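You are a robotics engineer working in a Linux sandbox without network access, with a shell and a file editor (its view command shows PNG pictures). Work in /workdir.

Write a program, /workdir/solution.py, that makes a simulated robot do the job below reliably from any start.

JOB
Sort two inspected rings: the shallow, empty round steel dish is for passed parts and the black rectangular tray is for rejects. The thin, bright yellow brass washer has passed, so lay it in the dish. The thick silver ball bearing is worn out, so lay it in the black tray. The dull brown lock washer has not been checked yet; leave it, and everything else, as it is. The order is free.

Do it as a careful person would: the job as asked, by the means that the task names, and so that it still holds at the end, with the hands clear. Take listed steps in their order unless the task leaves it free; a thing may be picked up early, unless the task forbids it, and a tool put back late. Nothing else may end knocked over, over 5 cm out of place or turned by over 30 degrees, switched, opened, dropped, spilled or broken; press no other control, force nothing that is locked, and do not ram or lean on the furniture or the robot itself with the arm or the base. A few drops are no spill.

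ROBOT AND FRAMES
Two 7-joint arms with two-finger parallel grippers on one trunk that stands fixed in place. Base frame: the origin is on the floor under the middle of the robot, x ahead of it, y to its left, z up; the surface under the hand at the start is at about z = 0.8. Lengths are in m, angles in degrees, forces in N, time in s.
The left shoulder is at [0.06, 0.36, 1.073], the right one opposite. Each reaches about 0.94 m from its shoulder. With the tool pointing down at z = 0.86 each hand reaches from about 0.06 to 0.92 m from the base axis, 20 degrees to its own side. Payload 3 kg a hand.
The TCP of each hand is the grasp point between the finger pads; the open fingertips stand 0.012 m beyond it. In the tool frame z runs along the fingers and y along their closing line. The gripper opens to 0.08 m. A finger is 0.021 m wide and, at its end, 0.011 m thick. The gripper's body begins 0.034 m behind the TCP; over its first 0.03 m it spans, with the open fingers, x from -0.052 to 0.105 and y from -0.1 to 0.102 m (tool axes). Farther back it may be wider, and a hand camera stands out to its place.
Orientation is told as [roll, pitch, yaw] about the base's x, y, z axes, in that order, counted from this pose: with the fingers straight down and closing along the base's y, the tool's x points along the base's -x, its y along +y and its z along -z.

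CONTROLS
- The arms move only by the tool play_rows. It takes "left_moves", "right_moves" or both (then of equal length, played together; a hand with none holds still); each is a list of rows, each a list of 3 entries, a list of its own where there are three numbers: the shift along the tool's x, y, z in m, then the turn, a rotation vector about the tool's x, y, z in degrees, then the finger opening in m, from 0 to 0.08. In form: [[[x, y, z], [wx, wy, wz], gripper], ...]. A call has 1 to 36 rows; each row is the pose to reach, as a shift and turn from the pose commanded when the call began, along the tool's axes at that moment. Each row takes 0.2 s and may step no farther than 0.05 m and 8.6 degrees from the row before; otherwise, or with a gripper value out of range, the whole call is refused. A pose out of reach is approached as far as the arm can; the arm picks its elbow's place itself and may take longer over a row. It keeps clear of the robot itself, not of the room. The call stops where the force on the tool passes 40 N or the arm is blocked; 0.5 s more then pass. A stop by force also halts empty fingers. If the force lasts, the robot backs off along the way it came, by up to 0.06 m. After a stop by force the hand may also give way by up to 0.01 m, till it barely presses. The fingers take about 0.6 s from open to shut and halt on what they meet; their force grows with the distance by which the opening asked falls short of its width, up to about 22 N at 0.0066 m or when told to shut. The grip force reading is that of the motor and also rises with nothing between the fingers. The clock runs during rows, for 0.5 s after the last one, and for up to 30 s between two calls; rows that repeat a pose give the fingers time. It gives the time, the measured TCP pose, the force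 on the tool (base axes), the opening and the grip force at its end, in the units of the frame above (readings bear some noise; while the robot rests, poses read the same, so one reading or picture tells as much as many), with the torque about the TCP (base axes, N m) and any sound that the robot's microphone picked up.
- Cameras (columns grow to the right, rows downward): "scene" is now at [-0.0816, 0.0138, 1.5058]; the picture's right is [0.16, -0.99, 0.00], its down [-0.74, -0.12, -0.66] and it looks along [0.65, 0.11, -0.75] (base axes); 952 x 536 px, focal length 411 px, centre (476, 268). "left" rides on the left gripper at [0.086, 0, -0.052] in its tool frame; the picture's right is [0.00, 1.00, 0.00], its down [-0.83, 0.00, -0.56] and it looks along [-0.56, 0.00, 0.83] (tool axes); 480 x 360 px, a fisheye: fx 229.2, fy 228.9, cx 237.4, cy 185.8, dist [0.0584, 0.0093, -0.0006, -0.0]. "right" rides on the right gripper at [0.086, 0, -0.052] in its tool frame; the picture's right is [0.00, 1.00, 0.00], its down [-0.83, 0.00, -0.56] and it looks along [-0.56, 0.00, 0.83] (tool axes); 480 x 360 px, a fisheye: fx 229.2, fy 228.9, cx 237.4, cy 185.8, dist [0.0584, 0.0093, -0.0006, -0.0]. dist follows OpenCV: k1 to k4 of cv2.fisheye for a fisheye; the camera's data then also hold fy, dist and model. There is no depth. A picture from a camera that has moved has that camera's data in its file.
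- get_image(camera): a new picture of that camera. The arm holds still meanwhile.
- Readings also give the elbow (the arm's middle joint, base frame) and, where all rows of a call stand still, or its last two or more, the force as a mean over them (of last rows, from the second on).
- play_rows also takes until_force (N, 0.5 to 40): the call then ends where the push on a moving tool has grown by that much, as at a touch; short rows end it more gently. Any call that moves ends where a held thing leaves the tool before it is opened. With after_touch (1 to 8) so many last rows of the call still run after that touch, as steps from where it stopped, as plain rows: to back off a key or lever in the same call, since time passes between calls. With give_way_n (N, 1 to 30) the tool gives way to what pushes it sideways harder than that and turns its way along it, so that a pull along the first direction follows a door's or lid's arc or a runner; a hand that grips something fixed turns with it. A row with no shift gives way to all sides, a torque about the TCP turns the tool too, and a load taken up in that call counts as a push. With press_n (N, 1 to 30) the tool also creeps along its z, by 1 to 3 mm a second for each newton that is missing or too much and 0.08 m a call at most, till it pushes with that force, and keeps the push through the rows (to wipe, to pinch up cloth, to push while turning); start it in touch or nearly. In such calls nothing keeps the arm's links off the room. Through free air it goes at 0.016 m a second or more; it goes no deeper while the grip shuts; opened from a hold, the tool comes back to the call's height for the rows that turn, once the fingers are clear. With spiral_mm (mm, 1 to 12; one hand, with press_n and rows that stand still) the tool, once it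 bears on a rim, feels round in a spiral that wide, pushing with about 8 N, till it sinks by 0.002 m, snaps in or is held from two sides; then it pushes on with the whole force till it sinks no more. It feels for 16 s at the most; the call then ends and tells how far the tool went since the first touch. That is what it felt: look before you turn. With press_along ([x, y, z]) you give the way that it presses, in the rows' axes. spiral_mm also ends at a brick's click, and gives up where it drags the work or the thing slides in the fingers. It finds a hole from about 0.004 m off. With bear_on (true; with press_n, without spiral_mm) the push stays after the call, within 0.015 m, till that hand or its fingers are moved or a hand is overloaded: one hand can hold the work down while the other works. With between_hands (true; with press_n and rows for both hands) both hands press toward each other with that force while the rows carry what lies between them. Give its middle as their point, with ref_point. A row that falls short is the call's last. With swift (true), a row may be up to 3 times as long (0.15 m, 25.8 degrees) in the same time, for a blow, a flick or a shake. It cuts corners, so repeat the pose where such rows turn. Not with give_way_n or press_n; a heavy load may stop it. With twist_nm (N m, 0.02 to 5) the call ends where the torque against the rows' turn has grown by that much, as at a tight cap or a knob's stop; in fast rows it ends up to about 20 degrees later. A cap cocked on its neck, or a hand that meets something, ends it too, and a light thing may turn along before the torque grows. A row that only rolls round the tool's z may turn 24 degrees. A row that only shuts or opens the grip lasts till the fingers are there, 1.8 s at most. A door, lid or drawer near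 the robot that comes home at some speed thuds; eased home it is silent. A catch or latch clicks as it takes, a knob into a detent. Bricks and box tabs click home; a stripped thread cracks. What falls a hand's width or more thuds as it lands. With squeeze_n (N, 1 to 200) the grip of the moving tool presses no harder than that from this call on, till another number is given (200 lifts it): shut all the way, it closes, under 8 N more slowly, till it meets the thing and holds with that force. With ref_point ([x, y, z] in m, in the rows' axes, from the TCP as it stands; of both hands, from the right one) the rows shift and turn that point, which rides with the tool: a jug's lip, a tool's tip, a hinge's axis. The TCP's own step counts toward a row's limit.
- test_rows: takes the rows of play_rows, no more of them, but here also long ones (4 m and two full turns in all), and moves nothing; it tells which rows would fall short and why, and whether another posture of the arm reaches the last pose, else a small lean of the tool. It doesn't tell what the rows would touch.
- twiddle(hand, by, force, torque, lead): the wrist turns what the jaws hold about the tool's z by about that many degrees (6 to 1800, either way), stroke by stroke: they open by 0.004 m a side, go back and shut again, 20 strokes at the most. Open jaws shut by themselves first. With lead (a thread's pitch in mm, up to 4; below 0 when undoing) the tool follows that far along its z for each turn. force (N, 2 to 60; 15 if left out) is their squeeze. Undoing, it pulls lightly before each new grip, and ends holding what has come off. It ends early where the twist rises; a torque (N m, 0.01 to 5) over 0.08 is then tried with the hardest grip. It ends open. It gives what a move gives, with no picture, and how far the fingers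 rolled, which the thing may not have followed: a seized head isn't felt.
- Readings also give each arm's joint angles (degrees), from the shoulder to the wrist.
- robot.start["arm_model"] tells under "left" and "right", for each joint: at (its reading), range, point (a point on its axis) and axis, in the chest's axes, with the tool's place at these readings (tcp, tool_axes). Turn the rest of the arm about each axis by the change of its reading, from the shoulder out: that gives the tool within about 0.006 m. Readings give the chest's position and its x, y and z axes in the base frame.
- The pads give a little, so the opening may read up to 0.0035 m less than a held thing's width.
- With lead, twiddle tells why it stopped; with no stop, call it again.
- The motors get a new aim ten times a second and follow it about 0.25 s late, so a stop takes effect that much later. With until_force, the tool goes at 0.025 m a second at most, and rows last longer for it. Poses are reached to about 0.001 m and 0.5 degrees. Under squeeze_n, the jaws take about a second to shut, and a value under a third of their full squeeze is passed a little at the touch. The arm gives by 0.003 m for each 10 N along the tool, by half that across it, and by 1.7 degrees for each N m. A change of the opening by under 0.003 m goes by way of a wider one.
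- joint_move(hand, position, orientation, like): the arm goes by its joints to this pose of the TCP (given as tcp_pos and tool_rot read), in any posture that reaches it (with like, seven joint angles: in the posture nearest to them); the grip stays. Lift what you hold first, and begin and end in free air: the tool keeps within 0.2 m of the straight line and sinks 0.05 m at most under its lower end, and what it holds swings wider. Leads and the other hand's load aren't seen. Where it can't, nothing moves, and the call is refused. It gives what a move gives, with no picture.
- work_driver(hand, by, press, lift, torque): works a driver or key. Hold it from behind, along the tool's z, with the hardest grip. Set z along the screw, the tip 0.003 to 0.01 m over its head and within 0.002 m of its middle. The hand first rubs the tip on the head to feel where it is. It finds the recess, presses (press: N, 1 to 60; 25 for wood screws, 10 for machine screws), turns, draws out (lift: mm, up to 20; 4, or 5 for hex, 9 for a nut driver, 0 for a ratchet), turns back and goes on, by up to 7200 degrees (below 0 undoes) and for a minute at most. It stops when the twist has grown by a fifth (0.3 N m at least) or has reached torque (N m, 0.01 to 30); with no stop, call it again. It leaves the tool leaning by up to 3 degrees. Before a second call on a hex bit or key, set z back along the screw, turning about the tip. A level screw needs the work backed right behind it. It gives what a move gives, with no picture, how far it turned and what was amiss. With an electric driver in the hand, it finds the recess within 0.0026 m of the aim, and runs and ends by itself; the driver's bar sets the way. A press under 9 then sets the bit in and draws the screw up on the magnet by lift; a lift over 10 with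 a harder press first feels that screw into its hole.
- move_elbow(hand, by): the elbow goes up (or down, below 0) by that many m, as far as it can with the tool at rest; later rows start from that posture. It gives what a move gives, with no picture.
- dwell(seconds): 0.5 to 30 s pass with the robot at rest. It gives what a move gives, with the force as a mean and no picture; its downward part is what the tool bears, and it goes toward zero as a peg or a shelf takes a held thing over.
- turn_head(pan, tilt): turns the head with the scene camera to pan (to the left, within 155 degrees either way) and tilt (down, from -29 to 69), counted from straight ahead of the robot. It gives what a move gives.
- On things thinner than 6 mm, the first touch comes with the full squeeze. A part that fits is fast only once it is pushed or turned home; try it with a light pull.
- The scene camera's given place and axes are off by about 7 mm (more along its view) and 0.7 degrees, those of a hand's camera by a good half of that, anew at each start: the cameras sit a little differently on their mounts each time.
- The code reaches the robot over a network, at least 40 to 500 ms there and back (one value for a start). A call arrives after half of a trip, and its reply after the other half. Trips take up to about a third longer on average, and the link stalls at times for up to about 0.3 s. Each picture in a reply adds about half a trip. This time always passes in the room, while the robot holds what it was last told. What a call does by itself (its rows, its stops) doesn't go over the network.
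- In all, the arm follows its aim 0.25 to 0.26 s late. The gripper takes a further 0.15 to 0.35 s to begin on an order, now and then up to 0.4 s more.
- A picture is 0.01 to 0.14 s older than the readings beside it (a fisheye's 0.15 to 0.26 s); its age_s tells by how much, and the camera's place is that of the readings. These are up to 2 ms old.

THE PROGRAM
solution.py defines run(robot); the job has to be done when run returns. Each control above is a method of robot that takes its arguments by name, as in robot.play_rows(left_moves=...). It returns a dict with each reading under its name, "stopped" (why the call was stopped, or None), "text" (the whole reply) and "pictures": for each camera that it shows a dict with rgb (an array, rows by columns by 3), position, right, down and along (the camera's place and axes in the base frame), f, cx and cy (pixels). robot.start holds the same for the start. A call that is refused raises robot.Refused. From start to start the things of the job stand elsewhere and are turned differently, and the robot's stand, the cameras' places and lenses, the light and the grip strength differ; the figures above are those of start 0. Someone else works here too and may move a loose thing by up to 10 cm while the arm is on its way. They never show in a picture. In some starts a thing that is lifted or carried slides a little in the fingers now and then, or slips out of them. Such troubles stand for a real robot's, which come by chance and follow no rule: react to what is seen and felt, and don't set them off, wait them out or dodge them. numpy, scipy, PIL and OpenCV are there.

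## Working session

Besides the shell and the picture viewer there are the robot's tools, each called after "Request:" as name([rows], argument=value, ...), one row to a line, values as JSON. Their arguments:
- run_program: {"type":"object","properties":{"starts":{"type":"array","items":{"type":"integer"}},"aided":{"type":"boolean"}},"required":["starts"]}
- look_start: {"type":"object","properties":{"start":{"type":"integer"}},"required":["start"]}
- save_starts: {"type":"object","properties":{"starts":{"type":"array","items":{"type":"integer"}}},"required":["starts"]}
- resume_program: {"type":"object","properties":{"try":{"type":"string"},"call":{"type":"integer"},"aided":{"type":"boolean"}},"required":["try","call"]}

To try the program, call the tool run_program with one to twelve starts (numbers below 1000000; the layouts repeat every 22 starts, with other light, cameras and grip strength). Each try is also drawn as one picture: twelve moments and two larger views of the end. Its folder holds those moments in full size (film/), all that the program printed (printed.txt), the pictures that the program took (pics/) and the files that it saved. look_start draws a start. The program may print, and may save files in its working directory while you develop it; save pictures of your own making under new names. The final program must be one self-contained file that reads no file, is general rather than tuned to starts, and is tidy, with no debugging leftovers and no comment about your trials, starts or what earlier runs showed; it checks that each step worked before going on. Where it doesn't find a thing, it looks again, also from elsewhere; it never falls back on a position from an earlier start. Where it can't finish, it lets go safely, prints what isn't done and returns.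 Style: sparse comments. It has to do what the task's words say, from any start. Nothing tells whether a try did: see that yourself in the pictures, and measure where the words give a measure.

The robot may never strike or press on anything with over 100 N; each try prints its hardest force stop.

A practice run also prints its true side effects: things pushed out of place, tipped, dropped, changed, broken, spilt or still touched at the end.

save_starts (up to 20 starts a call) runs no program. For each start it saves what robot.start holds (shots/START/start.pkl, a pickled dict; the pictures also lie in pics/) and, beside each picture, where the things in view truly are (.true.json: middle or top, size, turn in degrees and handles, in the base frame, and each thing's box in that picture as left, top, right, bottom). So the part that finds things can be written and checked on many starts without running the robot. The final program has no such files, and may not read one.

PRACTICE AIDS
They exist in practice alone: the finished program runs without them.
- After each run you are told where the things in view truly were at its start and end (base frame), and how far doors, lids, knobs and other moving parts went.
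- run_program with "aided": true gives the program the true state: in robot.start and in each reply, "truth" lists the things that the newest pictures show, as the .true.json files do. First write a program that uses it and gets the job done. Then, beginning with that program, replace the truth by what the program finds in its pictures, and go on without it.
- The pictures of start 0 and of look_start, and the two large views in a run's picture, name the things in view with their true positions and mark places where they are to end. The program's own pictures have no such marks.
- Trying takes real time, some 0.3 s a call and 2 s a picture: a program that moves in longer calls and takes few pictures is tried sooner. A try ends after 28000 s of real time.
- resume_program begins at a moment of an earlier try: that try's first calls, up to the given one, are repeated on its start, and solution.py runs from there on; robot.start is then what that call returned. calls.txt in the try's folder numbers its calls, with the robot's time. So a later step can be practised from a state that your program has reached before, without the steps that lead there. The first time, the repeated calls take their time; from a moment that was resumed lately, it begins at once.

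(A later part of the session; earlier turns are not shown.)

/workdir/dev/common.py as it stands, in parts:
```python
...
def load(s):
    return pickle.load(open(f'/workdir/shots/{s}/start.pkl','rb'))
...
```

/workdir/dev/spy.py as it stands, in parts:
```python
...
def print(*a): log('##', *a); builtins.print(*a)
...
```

```bash
cd /workdir; cat > dev/post.py <<'E'
import pickle,sys,glob,numpy as np
np.set_printoptions(precision=2,suppress=True,linewidth=200)
for f in sys.argv[1:]:
    L=pickle.load(open(f'runs/{f}/log.pkl','rb'))
    print('==',f)
    for e in L:
        c=e['cam']
        if c=='scene':
            for c in('left','right'): print('  park',c[0],np.round(e['read'][c+'_joint angles']).astype(int),np.array(e['read'][c+'_elbow']))
            continue
        r=e['read']
        if r[c+'_tcp_pos'][2]>1.05: continue
        print('  %4.0f'%r['clock'],c[0],np.array(r[c+'_tcp_pos']),np.round(r[c+'_tool_rot']).astype(int),np.round(r[c+'_joint angles']).astype(int),np.array(r[c+'_elbow']))
E
python3 dev/post.py 009_start92 008_start62 | cut -c1-120
```

```text
== 009_start92
  park l [-12 -44 -29 151 -21  71   4] [-0.11  0.36  1.35]
  park r [-15 -44 -26 151 -19  70   2] [-0.11 -0.35  1.35]
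    29 r [ 0.5  -0.14  0.92] [ 0  0 42] [ 30   4  -3 138   0  38 -15] [ 0.15 -0.31  1.38]
    33 r [ 0.51 -0.13  0.92] [  0   0 -18] [ 32   5  -5 137   1  38  44] [ 0.16 -0.31  1.38]
    40 r [ 0.5  -0.14  0.84] [ 0  0 42] [ 30  15  -3 139   2  27 -16] [ 0.2  -0.28  1.36]
    46 r [ 0.43 -0.19  0.92] [ 0  0 40] [ 28  -9  -3 154  -1  34 -14] [ 0.09 -0.35  1.4 ]
    50 r [ 0.43 -0.19  0.92] [  0   0 -20] [ 22  -8   3 154   1  34  44] [ 0.09 -0.34  1.4 ]
    57 r [ 0.43 -0.19  0.84] [ 0  0 25] [ 25   5   0 155   1  20  -1] [ 0.16 -0.31  1.38]
    92 r [0.68 0.21 0.92] [-20   0 133] [ 32  56  17  62 -19  44 -82] [ 0.31 -0.18  1.18]
   110 l [ 0.51 -0.06  0.92] [  0   0 -58] [ 40  22   4 112  -2  46 -14] [0.21 0.23 1.34]
   115 l [ 0.52 -0.06  0.92] [0 0 2] [ 47  23  -5 111   2  47  43] [0.2  0.22 1.33]
   121 l [ 0.52 -0.06  0.84] [0 0 2] [ 47  31  -4 111   4  38  43] [0.22 0.2  1.3 ]
   154 l [ 0.66 -0.19  0.92] [  3 -10 -58] [ 39  56   7  58  -7  57 -12] [0.29 0.16 1.19]
  park l [ -9 -46 -31 151 -23  72   6] [-0.12  0.38  1.34]
  park r [-27 -40 -16 151 -11  68  -6] [-0.08 -0.32  1.37]
   195 l [0.68 0.21 0.92] [  0   0 -29] [ 26  26 -13 107   8  48 -20] [0.26 0.29 1.32]
   199 l [0.68 0.21 0.92] [ 0  0 31] [ 34  27 -22 107  13  49  36] [0.25 0.27 1.32]
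   208 l [0.68 0.21 0.84] [  0   0 -44] [ 22  34  -9 106   7  40 -34] [0.29 0.28 1.29]
   227 l [ 0.67 -0.2   0.89] [  4 -15 -58] [ 44  56  -1  62   2  46 -16] [0.28 0.15 1.18]
   244 l [ 0.66 -0.2   0.92] [  3 -12 -58] [ 43  57  -1  56   1  55 -15] [0.28 0.15 1.18]
   267 r [ 0.87 -0.16  0.92] [-13 -20  46] [ 11  52   4  69  -4  35 -28] [ 0.35 -0.3   1.2 ]
   277 r [ 0.87 -0.17  0.92] [ 18 -17 -34] [16 52 -4 69  4 35 43] [ 0.35 -0.28  1.2 ]
   291 l [0.7  0.03 0.92] [  0   0 -42] [ 33  39  -8  84   5  57 -18] [0.29 0.22 1.27]
   295 l [0.7  0.03 0.92] [ 0  0 18] [ 40  40 -17  84  13  57  38] [0.28 0.21 1.26]
   298 l [0.79 0.17 0.92] [  0   0 -29] [ 22  47 -11  70   9  64 -19] [0.33 0.27 1.23]
   302 l [0.79 0.17 0.92] [ 0  0 31] [ 28  48 -20  71  17  64  37] [0.33 0.25 1.23]
  park l [  0 -50 -37 150 -29  75  12] [-0.14  0.41  1.33]
  park r [-22 -41 -20 151 -14  69  -2] [-0.09 -0.33  1.36]
   347 r [ 0.88 -0.09  0.92] [ -7 -23  34] [ 18  62   2  52  -2  43 -14] [ 0.36 -0.26  1.15]
   351 r [ 0.88 -0.09  0.92] [ 18 -17 -29] [22 61 -7 52  9 42 42] [ 0.36 -0.25  1.15]
   357 r [ 0.78 -0.01  0.92] [ -4 -12  41] [ 23  50   4  68  -4  50 -13] [ 0.33 -0.24  1.21]
   361 r [ 0.78 -0.01  0.92] [  9  -8 -20] [29 51 -6 67  6 51 42] [ 0.32 -0.22  1.21]
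  park l [  6 -53 -42 149 -33  78  16] [-0.15  0.43  1.31]
  park r [ -2 -49 -36 150 -28  74  10] [-0.14 -0.4   1.33]
   406 l [0.87 0.59 0.92] [  6 -23   0] [ 139  -64 -137   62  -50   46    5] [0.33 0.52 1.16]
   410 l [0.87 0.58 0.92] [-17 -17  63] [ 139  -64 -135   62  -52   46   66] [0.33 0.52 1.16]
   415 l [0.9  0.29 0.92] [  6 -23 -21] [ 155  -68 -126   62  -62   50    9] [0.37 0.43 1.15]
   419 l [0.9  0.29 0.92] [-18 -17  43] [ 156  -66 -131   63  -58   47   68] [0.37 0.43 1.15]
   431 l [0.7  0.04 0.92] [  0   0 -41] [ 164  -60 -116   81  -55   72   11] [0.36 0.37 1.2 ]
   435 l [0.7  0.04 0.92] [ 0  0 18] [ 164  -61 -115   81  -56   73   71] [0.36 0.37 1.2 ]
   441 l [0.87 0.59 0.92] [  7 -23  -1] [ 132  -72 -119   61  -70   54   10] [0.32 0.54 1.13]
   444 l [0.87 0.58 0.92] [-18 -17  63] [ 134  -70 -122   62  -66   51   70] [0.33 0.54 1.14]
  park l [ 31 -78 -53 146 -52  99  34] [-0.17  0.57  1.19]
  park r [  5 -53 -41 150 -32  77  14] [-0.15 -0.43  1.31]
   483 r [ 0.67 -0.2   0.92] [ 0  0 30] [ 46  28 -34 108  20  50 -28] [ 0.24 -0.24  1.32]
   487 r [ 0.67 -0.2   0.92] [  0   0 -30] [ 55  31 -44 108  28  51  27] [ 0.23 -0.22  1.31]
   492 r [ 0.66 -0.2   0.92] [ 0  0 30] [ 46  28 -33 109  20  49 -27] [ 0.24 -0.24  1.32]
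   496 r [ 0.66 -0.2   0.92] [ 0  0 90] [ 36  25 -23 110  13  47 -84] [ 0.24 -0.27  1.33]
   504 r [ 0.66 -0.2   0.84] [  0   0 -14] [ 50  38 -37 109  33  44   9] [ 0.25 -0.2   1.28]
   529 r [0.65 0.23 0.89] [-13   7 164] [  45   59    1   57   -1   49 -119] [ 0.28 -0.14  1.16]
   556 r [0.65 0.23 0.92] [ -6 -23  61] [ 57  53 -17  70  20  36 -25] [ 0.24 -0.12  1.2 ]
  park l [ 33 -80 -53 146 -53 101  36] [-0.16  0.58  1.18]
  park r [  3 -52 -40 150 -31  76  14] [-0.14 -0.43  1.32]
   598 r [ 0.67 -0.21  0.92] [ 0  0 29] [ 43  28 -32 109  19  49 -27] [ 0.24 -0.25  1.32]
   601 r [ 0.67 -0.21  0.92] [  0   0 -31] [ 53  31 -43 108  27  51  27] [ 0.24 -0.22  1.31]
   607 r [ 0.67 -0.21  0.92] [ 0  0 88] [ 35  26 -23 108  13  48 -83] [ 0.25 -0.27  1.33]
  park l [ 32 -80 -53 146 -53 101  35] [-0.16  0.58  1.18]
  park r [ -2 -49 -36 150 -28  74  10] [-0.13 -0.4   1.33]
   649 l [0.64 0.23 0.92] [  0   0 -28] [126 -64 -98 111 -68  75  24] [0.3  0.55 1.2 ]
   654 l [0.64 0.24 0.92] [ 0  0 33] [ 125  -58 -101  112  -63   69   82] [0.29 0.54 1.23]
   663 l [0.64 0.24 0.84] [  0   5 -27] [ 129  -68 -105  110  -71   74   25] [0.31 0.55 1.17]
   682 l [0.64 0.24 0.92] [  0   0 -27] [124 -64 -97 112 -68  74  24] [0.29 0.55 1.2 ]
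   686 l [0.64 0.24 0.92] [ 0  0 33] [ 125  -57 -102  113  -62   68   82] [0.28 0.54 1.23]
   695 l [0.64 0.24 0.84] [0 0 3] [ 128  -65 -107  113  -71   66   56] [0.3  0.55 1.19]
   708 l [0.64 0.24 0.92] [  0   0 -27] [124 -63 -98 113 -67  73  24] [0.29 0.55 1.21]
   713 l [0.64 0.24 0.92] [ 0  0 33] [ 125  -56 -102  113  -62   68   82] [0.28 0.54 1.24]
   724 l [0.64 0.24 0.84] [  0   0 -57] [ 126  -70 -104  112  -76   70   -3] [0.3  0.56 1.16]
   737 l [0.64 0.24 0.92] [  0   0 -28] [124 -62 -99 113 -66  72  23] [0.29 0.55 1.21]
   742 l [0.64 0.24 0.92] [ 0  0 33] [ 125  -55 -103  113  -60   67   82] [0.28 0.53 1.24]
   756 l [0.64 0.24 0.84] [   0    0 -177] [ 125  -78  -99  112  -82   77 -122] [0.3  0.57 1.13]
   773 l [0.64 0.24 0.92] [  0   0 -27] [ 125  -59 -100  113  -64   70   23] [0.29 0.54 1.23]
   778 l [0.64 0.24 0.92] [ 0  0 33] [ 127  -52 -105  113  -57   65   80] [0.28 0.52 1.25]
   786 l [0.64 0.24 0.84] [0 0 3] [ 129  -61 -110  113  -67   62   54] [0.3  0.54 1.2 ]
   799 l [0.64 0.24 0.92] [  0   0 -27] [ 125  -59 -100  112  -64   70   23] [0.28 0.54 1.22]
   804 l [0.64 0.24 0.92] [ 0  0 33] [ 127  -51 -105  114  -57   64   80] [0.28 0.52 1.25]
   818 l [0.64 0.24 0.84] [   0    0 -177] [ 125  -75 -101  112  -80   75 -122] [0.3  0.57 1.14]
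   835 l [0.64 0.24 0.92] [  0   0 -27] [ 125  -57 -101  113  -62   69   22] [0.28 0.54 1.23]
   840 l [0.64 0.24 0.92] [ 0  0 33] [ 127  -50 -106  114  -55   63   79] [0.28 0.51 1.26]
   849 l [0.64 0.24 0.85] [  0  15 -26] [ 138  -63 -111  102  -60   81   21] [0.33 0.5  1.19]
   902 l [0.65 0.23 0.92] [  0   0 -27] [125 -79 -90 109 -79  86  27] [0.31 0.57 1.13]
== 008_start62
  park l [-14 -44 -26 151 -19  70   2] [-0.11  0.35  1.35]
  park r [-14 -44 -27 151 -20  71   2] [-0.11 -0.36  1.35]
    34 l [ 0.52 -0.14  0.92] [  0   0 -63] [ 39  32  10  96  -6  52 -11] [0.24 0.2  1.3 ]
    39 l [ 0.52 -0.13  0.92] [ 0  0 -2] [47 31  0 97  0 52 45] [0.22 0.19 1.3 ]
    47 l [ 0.52 -0.14  0.84] [  0   0 -62] [ 39  40  10  96  -9  45 -10] [0.26 0.18 1.27]
    66 l [ 0.52 -0.14  0.92] [  0   0 -62] [ 38  33  11  95  -8  53 -10] [0.24 0.2  1.29]
    71 l [ 0.52 -0.14  0.92] [ 0  0 -3] [46 32  2 96 -1 52 45] [0.22 0.19 1.29]
    79 l [ 0.52 -0.14  0.84] [  0   0 -62] [ 38  40  11  96 -10  45  -8] [0.26 0.18 1.26]
   102 l [ 0.75 -0.07  0.92] [  3 -12 -47] [ 28  55   7  60  -7  54 -12] [0.32 0.21 1.19]
   123 r [ 0.72 -0.1   0.92] [ 0  0 66] [ 25  37  -5  88   3  55 -47] [ 0.3  -0.26  1.28]
   131 r [ 0.72 -0.11  0.92] [  0   0 -24] [ 36  38 -19  88  14  56  37] [ 0.28 -0.23  1.28]
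   138 r [ 0.71 -0.1   0.84] [  0   0 -24] [ 36  44 -17  90  16  49  37] [ 0.3  -0.22  1.24]
   158 r [ 0.8  -0.08  0.89] [ 14  -4 -55] [ 35  50 -20  77  22  42  64] [ 0.32 -0.22  1.21]
   181 r [ 0.8  -0.08  0.92] [ 0  0 50] [ 21  56  -2  53   2  70 -30] [ 0.35 -0.25  1.18]
   190 r [ 0.46 -0.04  0.92] [ 0  0 54] [ 36   7   3 134   0  39 -15] [ 0.16 -0.28  1.38]
   194 r [ 0.46 -0.03  0.92] [ 0  0 -5] [ 40   8   0 134   0  39  44] [ 0.15 -0.28  1.38]
   202 r [ 0.46 -0.03  0.84] [ 0  0 54] [ 37  17   3 135  -2  28 -13] [ 0.19 -0.26  1.35]
   226 r [0.49 0.14 0.92] [ 0  0 64] [ 42  28   8 102  -5  50 -12] [ 0.21 -0.2   1.31]
   232 r [0.5  0.08 0.92] [0 0 0] [ 47  23  -2 110   1  47  44] [ 0.2  -0.21  1.33]
   242 r [0.5  0.08 0.84] [  0   0 120] [ 30  32  15 110 -13  40 -67] [ 0.25 -0.22  1.3 ]
   264 r [0.5  0.08 0.92] [ 0  0 60] [ 36  23   9 110  -5  46 -12] [ 0.21 -0.23  1.33]
   278 l [0.48 0.08 0.92] [  0   0 -49] [ 25   7   9 135  -2  38 -14] [0.16 0.3  1.37]
   284 l [0.48 0.08 0.92] [ 0  0 11] [ 29   7   5 135  -1  39  45] [0.16 0.3  1.37]
   292 l [0.48 0.08 0.84] [  0   0 -63] [ 23  17  10 135  -7  28 -24] [0.21 0.28 1.35]
   311 l [0.55 0.31 0.89] [  0   0 -21] [ 10   8  -4 138   1  33 -16] [0.19 0.34 1.37]
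   331 l [0.55 0.31 0.92] [  0   0 -20] [  7   5  -1 138   0  37 -15] [0.17 0.35 1.38]
  park l [-27 -40 -15 151 -10  69  -5] [-0.08  0.31  1.37]
  park r [-20 -42 -22 151 -16  69  -1] [-0.1  -0.34  1.36]
```

```bash
cd /workdir; python3 - <<'E'
import pickle,glob,json,numpy as np
L=pickle.load(open('runs/009_start92/log.pkl','rb'))
K=L[-1]['known']
print('lock',K['lock washer']['centre'])
for n,t in sorted(K.items(),key=lambda kv:kv[1].get('centre',kv[1].get('top'))[1]):
    print('%-28s'%n,t.get('centre',t.get('top')),t.get('size'))
E
```

```text
lock [0.75, 0.0, 0.801]
right carton flap            [0.92, -0.536, 1.017] None
parts carton                 [0.939, -0.462, 0.907] [0.225, 0.3, 0.215]
left carton flap             [0.958, -0.387, 1.017] None
cardboard scrap              [0.718, -0.385, 0.802] None
stator lead                  [1.101, -0.302, 0.804] None
soak dish_top                [0.668, -0.203, 0.804] [0.101, 0.101]
clean steel dish             [0.668, -0.203, 0.818] [0.152, 0.148, 0.036]
taped wire ends              [1.108, -0.173, 0.805] [0.029, 0.016, 0.009]
clutch pack                  [1.172, -0.085, 0.849] [0.11, 0.11, 0.031]
gear-shift spindle           [1.108, -0.055, 0.847] [0.23, 0.049, 0.018]
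wash basin                   [1.146, -0.055, 0.846] [0.243, 0.243, 0.092]
lock washer                  [0.75, 0.0, 0.801] [0.022, 0.022, 0.002]
rusty nut                    [0.868, 0.167, 0.81] [0.023, 0.023, 0.012]
front sprocket               [0.784, 0.173, 0.807] [0.06, 0.06, 0.007]
drain tray_top               [0.739, 0.216, 0.804] [0.228, 0.328]
drain tray                   [0.739, 0.216, 0.825] [0.27, 0.35, 0.05]
worn ball bearing            [0.661, 0.225, 0.808] [0.032, 0.032, 0.009]
brass washer                 [0.64, 0.236, 0.809] [0.019, 0.019, 0.002]
parts bowl                   [1.199, 0.373, 0.834] [0.243, 0.243, 0.068]
clutch drum                  [1.193, 0.409, 0.835] [0.116, 0.116, 0.062]
foil seal                    [0.822, 0.41, 0.801] None
hose clip piece              [0.878, 0.422, 0.801] [0.024, 0.016, 0.003]
clutch push rod              [1.1, 0.482, 0.803] [0.068, 0.006, 0.006]
shop rag                     [0.508, 0.558, 0.801] None
parts brush                  [1.12, 0.616, 0.806] [0.16, 0.012, 0.014]
degreaser bottle trigger     [1.19, 0.711, 0.98] None
degreaser bottle             [1.2, 0.74, 0.912] [0.099, 0.052, 0.225]
bronze bush                  [0.54, 0.8, 0.837] None
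sprocket hub                 [0.54, 0.8, 0.82] [0.064, 0.064, 0.04]
measuring jug                [1.114, 0.897, 0.855] [0.132, 0.094, 0.11]
press lever                  [0.862, 0.928, 1.123] None
```

View /workdir/runs/009_start92/film.png

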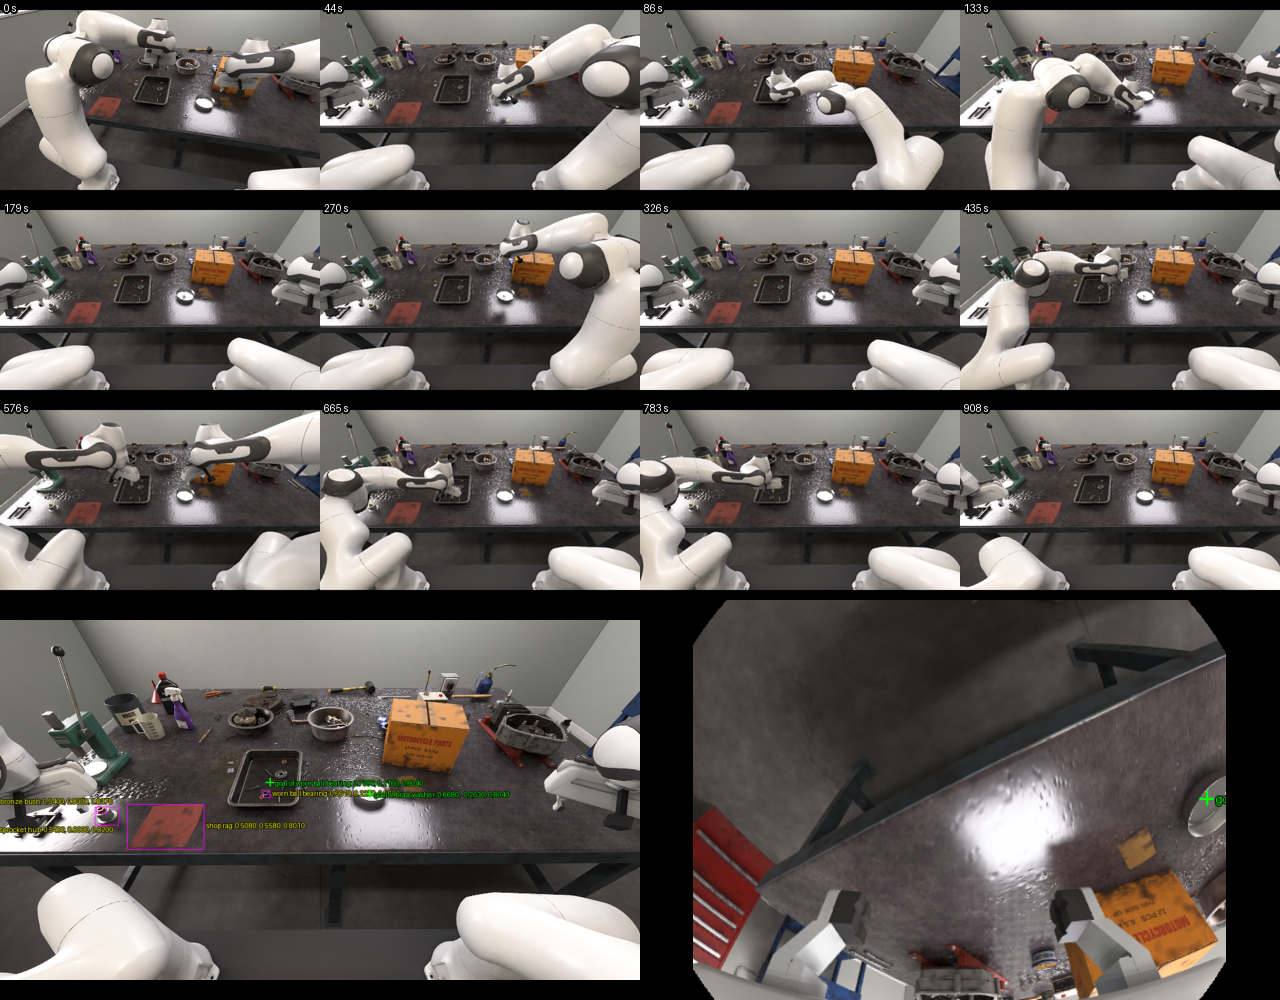

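```bash
cd /workdir; sed -n 36,116p runs/009_start100/out.txt | grep -v " pic " | cut -c1-140; python3 - <<'E'
import sys; sys.path.insert(0,'dev')
import pickle,cv2,numpy as np
L=pickle.load(open('runs/009_start100/log.pkl','rb'))
idx=[i for i,e in enumerate(L) if e['tag']=='take']
print(idx)
ims=[cv2.imdecode(np.frombuffer(L[i]['pic']['png'],np.uint8),1)[...,::-1] for i in (idx[1],idx[1]-1,idx[-3],idx[-3]-1)]
cv2.imwrite('pics/t100.png',np.vstack([np.hstack(ims[:2]),np.hstack(ims[2:])]))
E
```

```text
   > sight ('brass washer', array([0.6493, 0.0038]), array([1.3, 1.8])) 0.1s
   > calibrate (3, 'CALERR', array([-0.1,  1. ]), array([1.1, 2.8, 4. ])) 0.0s
  18 t52.6 right 6  [0.6479, 0.0026, 0.8411] [-0.1, -0.2, 46.9] w 0.035 
  19 t54.9 right 6 uf [0.6477, 0.003, 0.8272] [-0.1, -0.2, 46.9] w 0.035 
  20 t57.1 right 6  [0.648, 0.0026, 0.823] [0.3, 0.1, 46.9] w 0.035 
  21 t61.4 right 24 uf [0.6479, 0.0028, 0.8121] [0.3, 0.1, 46.9] w 0.035 stopped in row 16 (right hand): the force on the tool changed by as
  22 t63.6 right 4  [0.6479, 0.0028, 0.8121] [0.3, 0.1, 46.9] w 0.0176 
  23 t66.3 right 9  [0.6477, 0.0024, 0.8891] [0.3, 0.1, 46.9] w 0.0176 
      TRUE brass washer [0.648, 0.002, 0.801] -> [0.647, 0.002, 0.878] tilt 0
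   > release ('right', 110, array([ 0.636 , -0.138 ,  0.816 , 51.0815,  0.    ,  0.    ])) 0.0s
  24 t69.7 right 12  [0.6359, -0.1372, 0.8915] [-0.1, -0.1, 50.9] w 0.0176 
      TRUE brass washer [0.647, 0.002, 0.878] -> [0.636, -0.138, 0.881] tilt 0
  25 t74.1 right 22 uf [0.6365, -0.1378, 0.8476] [-0.1, -0.1, 50.9] w 0.0176 stopped in row 17 (right hand): the force on the tool changed b
      TRUE brass washer [0.636, -0.138, 0.881] -> [0.636, -0.138, 0.837] tilt 0
@@ setback the brass washer did not come to rest where it should
   > grasp ('left', 0, array([  0.644 ,   0.0028,   0.812 , -46.4426,   0.    ,  -0.    ])) 0.1s
   > release ('left', 11, array([  0.6804,  -0.1786,   0.8187, -55.9563,   7.5521,  -6.5548])) 0.1s
   > grasp ('right', 0, array([ 0.644 ,  0.0028,  0.812 , 46.8503,  0.    ,  0.    ])) 0.0s
   > release ('right', 1, array([ 0.682 , -0.18  ,  0.816 , 31.1452,  0.    ,  0.    ])) 0.0s
  26 t76.9 right 8  [0.6366, -0.1379, 0.8904] [-0.1, -0.1, 50.9] w 0.08 
      TRUE brass washer [0.636, -0.138, 0.837] -> [0.641, -0.143, 0.805] tilt 0
  27 t80.3 right 12  [0.6431, 0.0026, 0.919] [0.0, 0.2, 47.0] w 0.08 
   > sight ('brass washer', array([ 0.6424, -0.1438]), array([ 1.4, -0.8])) 0.3s
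  29 t85.3 right 14  [0.643, -0.1436, 0.9195] [0.1, 0.0, -9.8] w 0.08 
   > sight ('brass washer', None, None) 0.3s
  31 t91.9 right 23  [0.6407, -0.1437, 0.9201] [-0.2, 0.1, 110.3] w 0.08 
   > sight ('brass washer', array([ 0.6398, -0.1424]), array([-1.2,  0.6])) 0.3s
   > calibrate (2, 'CALERR', array([-0.2, -1.6]), array([1. , 0.6, 3.9])) 0.0s
   > recheck ('steel dish', array([ 0.682, -0.178]), False) 0.1s
   > neighbours ([], 955) 0.8s
   > grasp ('right', 200, array([  0.6454,  -0.1485,   0.816 , -39.6513,   0.    ,  -0.    ])) 0.6s
  33 t100.8 right 27  [0.6467, -0.1486, 0.8902] [-0.2, 0.3, -39.8] w 0.0352 
  34 t104.2 right 12 uf [0.6465, -0.1483, 0.8436] [-0.2, 0.3, -39.8] w 0.0352 
   > sight ('brass washer', None, None) 0.1s
   > sight ('brass washer', None, None) 0.3s
@@ setback the brass washer is no longer seen under the hand
  36 t108.0 right 8  [0.6461, -0.148, 0.8901] [-0.2, 0.3, -39.8] w 0.0794 
  37 t112.2 right 16  [0.6406, -0.1446, 0.9208] [-0.3, 0.2, 35.4] w 0.0794 
   > sight ('brass washer', array([ 0.6382, -0.1432]), array([-2.8, -0.2])) 0.2s
  39 t117.2 right 14  [0.6387, -0.1437, 0.9194] [0.4, -0.1, -24.3] w 0.0794 
   > sight ('brass washer', None, None) 0.2s
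  41 t123.9 right 23  [0.638, -0.1429, 0.9202] [0.0, 0.2, 95.5] w 0.0794 
   > sight ('brass washer', array([ 0.6402, -0.1448]), array([-0.8, -1.8])) 0.2s
   > calibrate (2, 'CALERR', array([-0.4,  0.6]), array([0.4, 2.7, 4.2])) 0.0s
   > recheck ('steel dish', array([ 0.684, -0.178]), False) 0.1s
   > neighbours ([], 361) 0.6s
   > grasp ('right', 226, array([ 0.6406, -0.1424,  0.816 , 50.5551,  0.    ,  0.    ])) 0.7s
  43 t129.8 right 12  [0.64, -0.1425, 0.8895] [0.2, 0.1, 50.6] w 0.0355 
  44 t133.2 right 12 uf [0.64, -0.1423, 0.8472] [0.2, 0.1, 50.7] w 0.0355 stopped in row 12 (right hand): the force on the tool changed by a
@@ setback something is in the hand's way
  45 t135.8 right 8  [0.6401, -0.1434, 0.8902] [0.2, 0.1, 50.6] w 0.0801 
  46 t138.4 right 8  [0.64, -0.1444, 0.9193] [0.2, -0.1, 35.4] w 0.0801 
   > sight ('brass washer', array([ 0.6406, -0.1422]), array([-0.4,  0.8])) 0.2s
  48 t143.2 right 14  [0.6404, -0.1424, 0.9215] [-0.1, 0.0, -24.6] w 0.0801 
   > sight ('brass washer', None, None) 0.3s
  50 t149.9 right 23  [0.641, -0.1416, 0.9191] [-0.1, 0.0, 95.7] w 0.0801 
   > sight ('brass washer', array([ 0.6406, -0.1422]), array([-0.4,  0.8])) 0.3s
   > calibrate (2, 'CALERR', array([-0.4,  0.8]), array([0.4, 2.7, 4.2])) 0.0s
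   > recheck ('steel dish', array([ 0.684, -0.178]), False) 0.1s
   > neighbours ([], 381) 0.6s
   > grasp ('right', 237, array([  0.6452,  -0.1461,   0.816 , -39.437 ,   0.    ,  -0.    ])) 0.6s
  52 t158.3 right 25  [0.645, -0.1469, 0.8894] [0.1, 0.1, -39.2] w 0.0355 
  53 t161.6 right 12 uf [0.6445, -0.1475, 0.8448] [0.1, 0.1, -39.2] w 0.0355 
   > sight ('brass washer', None, None) 0.1s
   > sight ('brass washer', None, None) 0.3s
@@ setback the brass washer is no longer seen under the hand
  55 t165.2 right 8  [0.6451, -0.1476, 0.8897] [0.1, 0.2, -39.7] w 0.0798 
  56 t169.5 right 16  [0.6404, -0.1415, 0.9197] [-0.3, 0.0, 35.7] w 0.0798 
[7, 11, 18, 22, 26, 30, 34, 37, 46, 49, 53]
```

View /workdir/pics/t100.png

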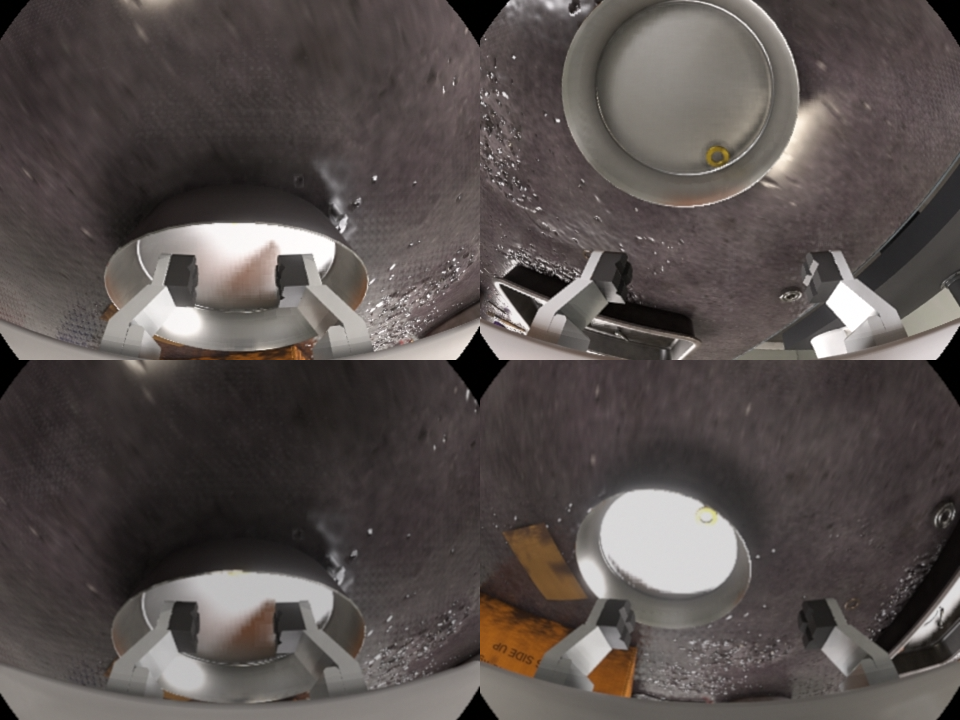

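```bash
cd /workdir; cat > solution.py <<'E'
def run(robot):
    r=robot.start
    for h in ('left','right'):
        print(r['clock'],r[h+'_joint angles'],r[h+'_elbow'],r[h+'_tcp_pos'])
        for k in range(2):
            try:
                r=robot.move_elbow(hand=h,by=0.3)
                print(r['clock'],r[h+'_joint angles'],r[h+'_elbow'],r[h+'_tcp_pos'],r[h+'_tool_rot'],r['stopped'], r['text'][-10:])
            except robot.Refused as e: print('refused',e)
E
```

```text
(no output)
```

Request:
resume_program(try="009_start92", call=356)

```text
start 92: the program ran to its end; ended at 911 s after 4 calls; force stops 0; side effects: none; picture: runs/011_start92/film.png
truly, at the start (base frame, m): brass washer middle [0.503, -0.138, 0.801], turned -54.0 degrees; soak dish top [0.668, -0.205, 0.804], turned 44.0 degrees; worn ball bearing middle [0.516, -0.064, 0.804], turned 171.0 degrees; drain tray top [0.74, 0.217, 0.804], turned -90.0 degrees; long flange bolt middle [0.628, 0.166, 0.808], turned 6.0 degrees; long flange bolt middle [0.709, 0.156, 0.808], turned -9.0 degrees; drain tray middle [0.74, 0.217, 0.825], turned -90.0 degrees; clean steel dish middle [0.668, -0.205, 0.818], turned 44.0 degrees; front sprocket middle [0.785, 0.174, 0.807], turned -88.0 degrees; long flange bolt middle [0.691, 0.286, 0.808], turned -66.0 degrees; long flange bolt middle [0.793, 0.228, 0.808], turned 41.0 degrees; cardboard scrap middle [0.718, -0.385, 0.802]; lock washer middle [0.75, 0.0, 0.801], turned -90.0 degrees; worn ball bearing inner race middle [0.516, -0.064, 0.804], turned to 0.0 degrees (shut 0.0, open 360.0); rusty nut middle [0.869, 0.168, 0.81], turned -88.0 degrees; foil seal middle [0.822, 0.41, 0.801]
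truly, at the end (base frame, m): brass washer middle [0.634, 0.237, 0.81], turned -127.0 degrees; soak dish top [0.669, -0.204, 0.804], turned 44.0 degrees; worn ball bearing middle [0.656, 0.229, 0.808], turned -64.0 degrees; drain tray top [0.738, 0.216, 0.804], turned -90.0 degrees; shop rag middle [0.508, 0.558, 0.801]; bronze bush middle [0.54, 0.8, 0.837], slid to 0.0 (shut 0.0, open 0.012); sprocket hub middle [0.54, 0.8, 0.82], turned -90.0 degrees
truly, parts that move: worn ball bearing inner race turns from 0 (shut) to 360 (open) degrees: 0 at the start, 0 to 0 on the way, 0 at the end; bronze bush slides from 0 (shut) to 12 (open) mm: 0 at the start, 0 to 0 on the way, 0 at the end
905.4 [37.4, -83.3, -52.7, 144.0, -55.2, 105.8, 37.8] [-0.1457, 0.5974, 1.1571] [0.3042, 0.6019, 1.097]
907.5 [-20.1, -41.0, -21.0, 149.9, -15.3, 70.1, -1.6] [-0.0909, 0.335, 1.365] [0.3044, 0.6017, 1.097] [0.7, 0.4, 29.3] None 0.1, 44.9]
908.6 [-30.0, -39.1, -12.4, 150.2, -9.3, 68.8, -7.0] [-0.0688, 0.3067, 1.3701] [0.3043, 0.6015, 1.097] [0.8, 0.4, 29.3] None 0.1, 44.9]
908.6 [-2.2, -49.2, -36.3, 150.5, -27.9, 74.2, 10.5] [-0.1394, -0.399, 1.3288] [0.2996, -0.6002, 1.0901]
910.1 [-30.6, -40.2, -12.7, 151.9, -8.9, 67.5, -6.8] [-0.0734, -0.3037, 1.3661] [0.2998, -0.5995, 1.0903] [-0.2, -0.2, -30.2] None 0.1, 44.9]
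910.9 [-30.6, -40.2, -12.8, 151.9, -9.0, 67.6, -6.8] [-0.0734, -0.3037, 1.3661] [0.2995, -0.6, 1.0903] [-0.1, -0.3, -30.2] None 0.1, 44.9]
```

```bash
cd /workdir; for s in 94 95 98 101 102; do echo == $s; awk '/real job/{f=1} f' runs/009_start$s/out.txt | grep  "@@\|CALERR\|TRUE.*dish\|TRUE.*tray\|TRUE.*lock\|TRUE.*scrap\|##\|SOUND\|stopped in.*asked" | sed 's/stopped in.*//' | cut -c1-120; done; grep "TRUE" runs/009_start94/out.txt | cut -c1-110 | tail -32
```

```text
== 94
@@ ---------------- real job ('scrap', 'far_right')
   > calibrate (2, 'CALERR', array([-0.7,  0.2]), array([0.3, 0.4, 0.1])) 0.0s
## Trying again: the brass washer is no longer seen under the hand.
   > calibrate (2, 'CALERR', array([-0.5,  0.4]), array([0.5, 0.6, 0.2])) 0.0s
  93 t242.1 right 26 uf [0.6674, -0.3303, 0.8132] [0.0, -0.3, 2.8] w 0.0347 
## Trying again: the brass washer slipped out of the fingers.
   > calibrate (2, 'CALERR', array([-0.2, -0.7]), array([0.2, 0.3, 0.1])) 0.0s
  109 t275.9 right 25 uf [0.6679, -0.3318, 0.8132] [0.1, -0.1, 2.6] w 0.0351 
## Trying again: the brass washer slipped out of the fingers.
   > calibrate (2, 'CALERR', array([ 0.7, -0.1]), array([0.2, 0.7, 0.2])) 0.0s
   > calibrate (3, 'CALERR', array([1.1, 0.7]), array([ 0.7,  1.7, -2.7])) 0.0s
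  125 t309.6 right 24 uf [0.6684, -0.3311, 0.8132] [0.1, 0.1, 3.0] w 0.0353 
  133 t332.2 right 25 uf [0.7857, -0.0983, 0.8161] [0.1, 0.1, 34.6] w 0.0172 
   > calibrate (2, 'CALERR', array([0.3, 0.3]), array([ 0.5,  2.2, -2.6])) 0.0s
   > calibrate (3, 'CALERR', array([0.2, 0.4]), array([ 0.4,  1.8, -0.7])) 0.0s
  150 t375.0 right 26 uf [0.4525, -0.4148, 0.812] [0.1, -0.1, 7.0] w 0.0481 
## Trying again: the ball bearing slipped out of the fingers.
   > calibrate (2, 'CALERR', array([6.2, 0.8]), array([ 3.6, -2.9, -0.8])) 0.0s
   > calibrate (3, 'CALERR', array([5.3, 1.1]), array([ 3.4, -3.3, -2.4])) 0.0s
  167 t421.5 left 26 uf [0.461, -0.3711, 0.8145] [0.0, -16.2, -76.3] w 0.0474 
## Trying again: the ball bearing slipped out of the fingers.
   > calibrate (2, 'CALERR', array([-1.2,  1. ]), array([-1.1, -5.8, -5.9])) 0.0s
   > calibrate (3, 'CALERR', array([-0.8, -0.6]), array([-0.5, -4.9, -8.3])) 0.0s
  182 t459.0 left 25 uf [0.5084, -0.2244, 0.8123] [0.2, 0.2, 22.4] w 0.0476 
  190 t483.6 left 24 uf [0.6435, 0.2644, 0.8177] [0.2, 0.1, -54.0] w 0.0301 
## Done: the brass washer lies in the steel dish and the ball bearing in the black tray.
== 95
@@ ---------------- real job ('by_lock', 'by_washer')
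   > calibrate (2, 'CALERR', array([1.7, 0.2]), array([-0.1,  0.3,  0. ])) 0.0s
   > calibrate (3, 'CALERR', array([ 1.4, -0.1]), array([-0.5,  0.7, -4.2])) 0.0s
  103 t286.7 right 26 uf [0.6298, -0.0204, 0.8124] [0.2, 0.3, 45.6] w 0.0354 
  110 t307.6 right 27 uf [0.762, -0.1503, 0.816] [-0.1, -0.1, 32.0] w 0.0175 
   > calibrate (2, 'CALERR', array([-0.5, -0.6]), array([ 0. , -0.9, -4.3])) 0.0s
   > calibrate (3, 'CALERR', array([-0.2, -0.9]), array([-0.3, -0.3, -8.1])) 0.0s
  126 t352.6 right 25 uf [0.6131, -0.038, 0.812] [0.0, 0.2, 90.2] w 0.0483 
  133 t375.2 right 25 uf [0.6102, 0.2045, 0.8163] [0.2, 0.0, 60.5] w 0.0306 
## Done: the brass washer lies in the steel dish and the ball bearing in the black tray.
== 98
@@ ---------------- real job ('by_dish', 'scrap')
   > calibrate (2, 'CALERR', array([0.4, 0.1]), array([-3.1,  2.8,  0.5])) 0.0s
   > calibrate (3, 'CALERR', array([0.5, 0.2]), array([-3.2,  2.8,  1.5])) 0.0s
  102 t271.0 right 26 uf [0.6688, -0.1777, 0.812] [0.0, -0.3, 1.5] w 0.0356 
## Trying again: the brass washer slipped out of the fingers.
   > calibrate (2, 'CALERR', array([0.8, 0.6]), array([-3.2,  2.8,  1.5])) 0.0s
   > calibrate (3, 'CALERR', array([1. , 0.4]), array([-3.5,  3.1,  0.1])) 0.0s
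  122 t321.4 right 25 uf [0.5927, -0.0625, 0.8121] [-0.1, 0.0, 119.2] w 0.0477 
  129 t345.4 right 25 uf [0.7192, 0.1635, 0.824] [-19.7, -0.3, 129.0] w 0.0305 
## Done: the brass washer lies in the steel dish and the ball bearing in the black tray.
== 101
@@ ---------------- real job ('in_tray_wall', 'in_dish_wall')
   > calibrate (2, 'CALERR', array([-0.7,  0.1]), array([2.4, 1.4, 0.2])) 0.0s
## Trying again: the brass washer is no longer seen under the hand.
   > calibrate (2, 'CALERR', array([-0.9, -0.3]), array([2.1, 1.2, 0.1])) 0.0s
  79 t215.2 right 25 uf [0.6329, 0.0994, 0.8165] [-0.1, 0.3, 83.9] w 0.0353 
  86 t235.9 right 25 uf [0.784, -0.1676, 0.8159] [-0.1, 0.1, 29.6] w 0.0173 
   > calibrate (2, 'CALERR', array([-0.1, -0.5]), array([2.6, 1.4, 0.2])) 0.0s
## Trying again: the ball bearing is no longer seen under the hand.
   > calibrate (2, 'CALERR', array([ 0.4, -0.2]), array([2.1, 1.6, 0.2])) 0.0s
  114 t314.9 right 28 uf [0.756, -0.1393, 0.8162] [-0.1, -0.1, -42.1] w 0.0481 
      TRUE soak dish_top [0.787, -0.169, 0.804] -> [0.785, -0.166, 0.804] tilt None
      TRUE clean steel dish [0.787, -0.169, 0.818] -> [0.785, -0.166, 0.818] tilt 0
  121 t339.4 right 25 uf [0.6637, 0.1972, 0.8208] [-9.8, -2.7, 117.8] w 0.0304 
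## Done: the brass washer lies in the steel dish and the ball bearing in the black tray.
== 102
@@ ---------------- real job ('by_tray', 'by_dish2')
   > calibrate (2, 'CALERR', array([0.5, 0.5]), array([-6.1,  1.8,  0.5])) 0.0s
   > calibrate (3, 'CALERR', array([0.5, 0.1]), array([-6.4,  1.7,  1.6])) 0.0s
  79 t204.4 right 27 uf [0.5512, -0.2474, 0.8118] [0.0, -0.1, -62.2] w 0.0354 
  86 t224.3 right 26 uf [0.6996, -0.1599, 0.8159] [0.2, -0.2, 32.4] w 0.0175 
   > calibrate (2, 'CALERR', array([ 0.8, -0.4]), array([-6.4,  1.7,  1.6])) 0.0s
   > calibrate (3, 'CALERR', array([ 0.7, -0.5]), array([-6.6,  1.8,  0.3])) 0.0s
  102 t263.0 right 29 uf [0.6282, -0.2313, 0.812] [0.0, 0.0, 42.6] w 0.0479 
  109 t286.9 right 26 uf [0.6493, 0.1796, 0.8182] [4.0, -2.8, -17.3] w 0.0303 
## Done: the brass washer lies in the steel dish and the ball bearing in the black tray.
      TRUE brass washer [0.382, -0.142, 0.801] -> [0.382, -0.142, 0.879] tilt 0
      TRUE brass washer [0.382, -0.142, 0.879] -> [0.668, -0.335, 0.879] tilt 0
      TRUE brass washer [0.668, -0.335, 0.879] -> [0.666, -0.336, 0.816] tilt 0
      TRUE brass washer [0.666, -0.336, 0.816] -> [0.668, -0.335, 0.802] tilt 0
      TRUE brass washer [0.668, -0.335, 0.803] -> [0.668, -0.331, 0.803] tilt 0
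      TRUE cardboard scrap [0.668, -0.335, 0.801] -> [0.668, -0.33, 0.801] tilt None
      TRUE worn ball bearing [0.483, -0.096, 0.804] -> [0.437, -0.027, 0.804] tilt 0
      TRUE worn ball bearing [0.437, -0.027, 0.805] -> [0.437, -0.027, 0.884] tilt 0
      TRUE worn ball bearing [0.437, -0.027, 0.884] -> [0.445, -0.332, 0.881] tilt 24
      TRUE worn ball bearing [0.445, -0.332, 0.881] -> [0.449, -0.418, 0.881] tilt 30
      TRUE worn ball bearing [0.449, -0.418, 0.881] -> [0.45, -0.419, 0.823] tilt 30
      TRUE worn ball bearing [0.45, -0.419, 0.823] -> [0.45, -0.419, 0.812] tilt 30
      TRUE worn ball bearing [0.449, -0.418, 0.813] -> [0.452, -0.416, 0.804] tilt 0
      TRUE brass washer [0.668, -0.331, 0.802] -> [0.668, -0.331, 0.878] tilt 0
      TRUE brass washer [0.668, -0.331, 0.878] -> [0.595, -0.148, 0.877] tilt 1
      TRUE brass washer [0.595, -0.148, 0.877] -> [0.787, -0.103, 0.878] tilt 0
      TRUE brass washer [0.787, -0.103, 0.878] -> [0.786, -0.1, 0.879] tilt 0
      TRUE brass washer [0.786, -0.1, 0.879] -> [0.786, -0.099, 0.816] tilt 0
      TRUE brass washer [0.786, -0.099, 0.816] -> [0.785, -0.098, 0.805] tilt 0
      TRUE worn ball bearing [0.452, -0.415, 0.805] -> [0.452, -0.415, 0.883] tilt 0
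      TRUE worn ball bearing [0.452, -0.415, 0.883] -> [0.456, -0.373, 0.804] tilt 0
      TRUE worn ball bearing [0.456, -0.373, 0.804] -> [0.461, -0.372, 0.805] tilt 0
      TRUE worn ball bearing [0.461, -0.372, 0.805] -> [0.461, -0.372, 0.88] tilt 0
      TRUE worn ball bearing [0.461, -0.372, 0.88] -> [0.509, -0.223, 0.804] tilt 180
      TRUE worn ball bearing [0.509, -0.224, 0.805] -> [0.509, -0.222, 0.882] tilt 180
      TRUE worn ball bearing [0.509, -0.222, 0.882] -> [0.667, 0.234, 0.881] tilt 180
      TRUE worn ball bearing [0.667, 0.234, 0.881] -> [0.675, 0.265, 0.88] tilt 179
      TRUE worn ball bearing [0.675, 0.265, 0.88] -> [0.646, 0.263, 0.882] tilt 180
      TRUE worn ball bearing [0.646, 0.263, 0.882] -> [0.646, 0.262, 0.818] tilt 180
      TRUE worn ball bearing [0.646, 0.262, 0.818] -> [0.644, 0.263, 0.809] tilt 180
```

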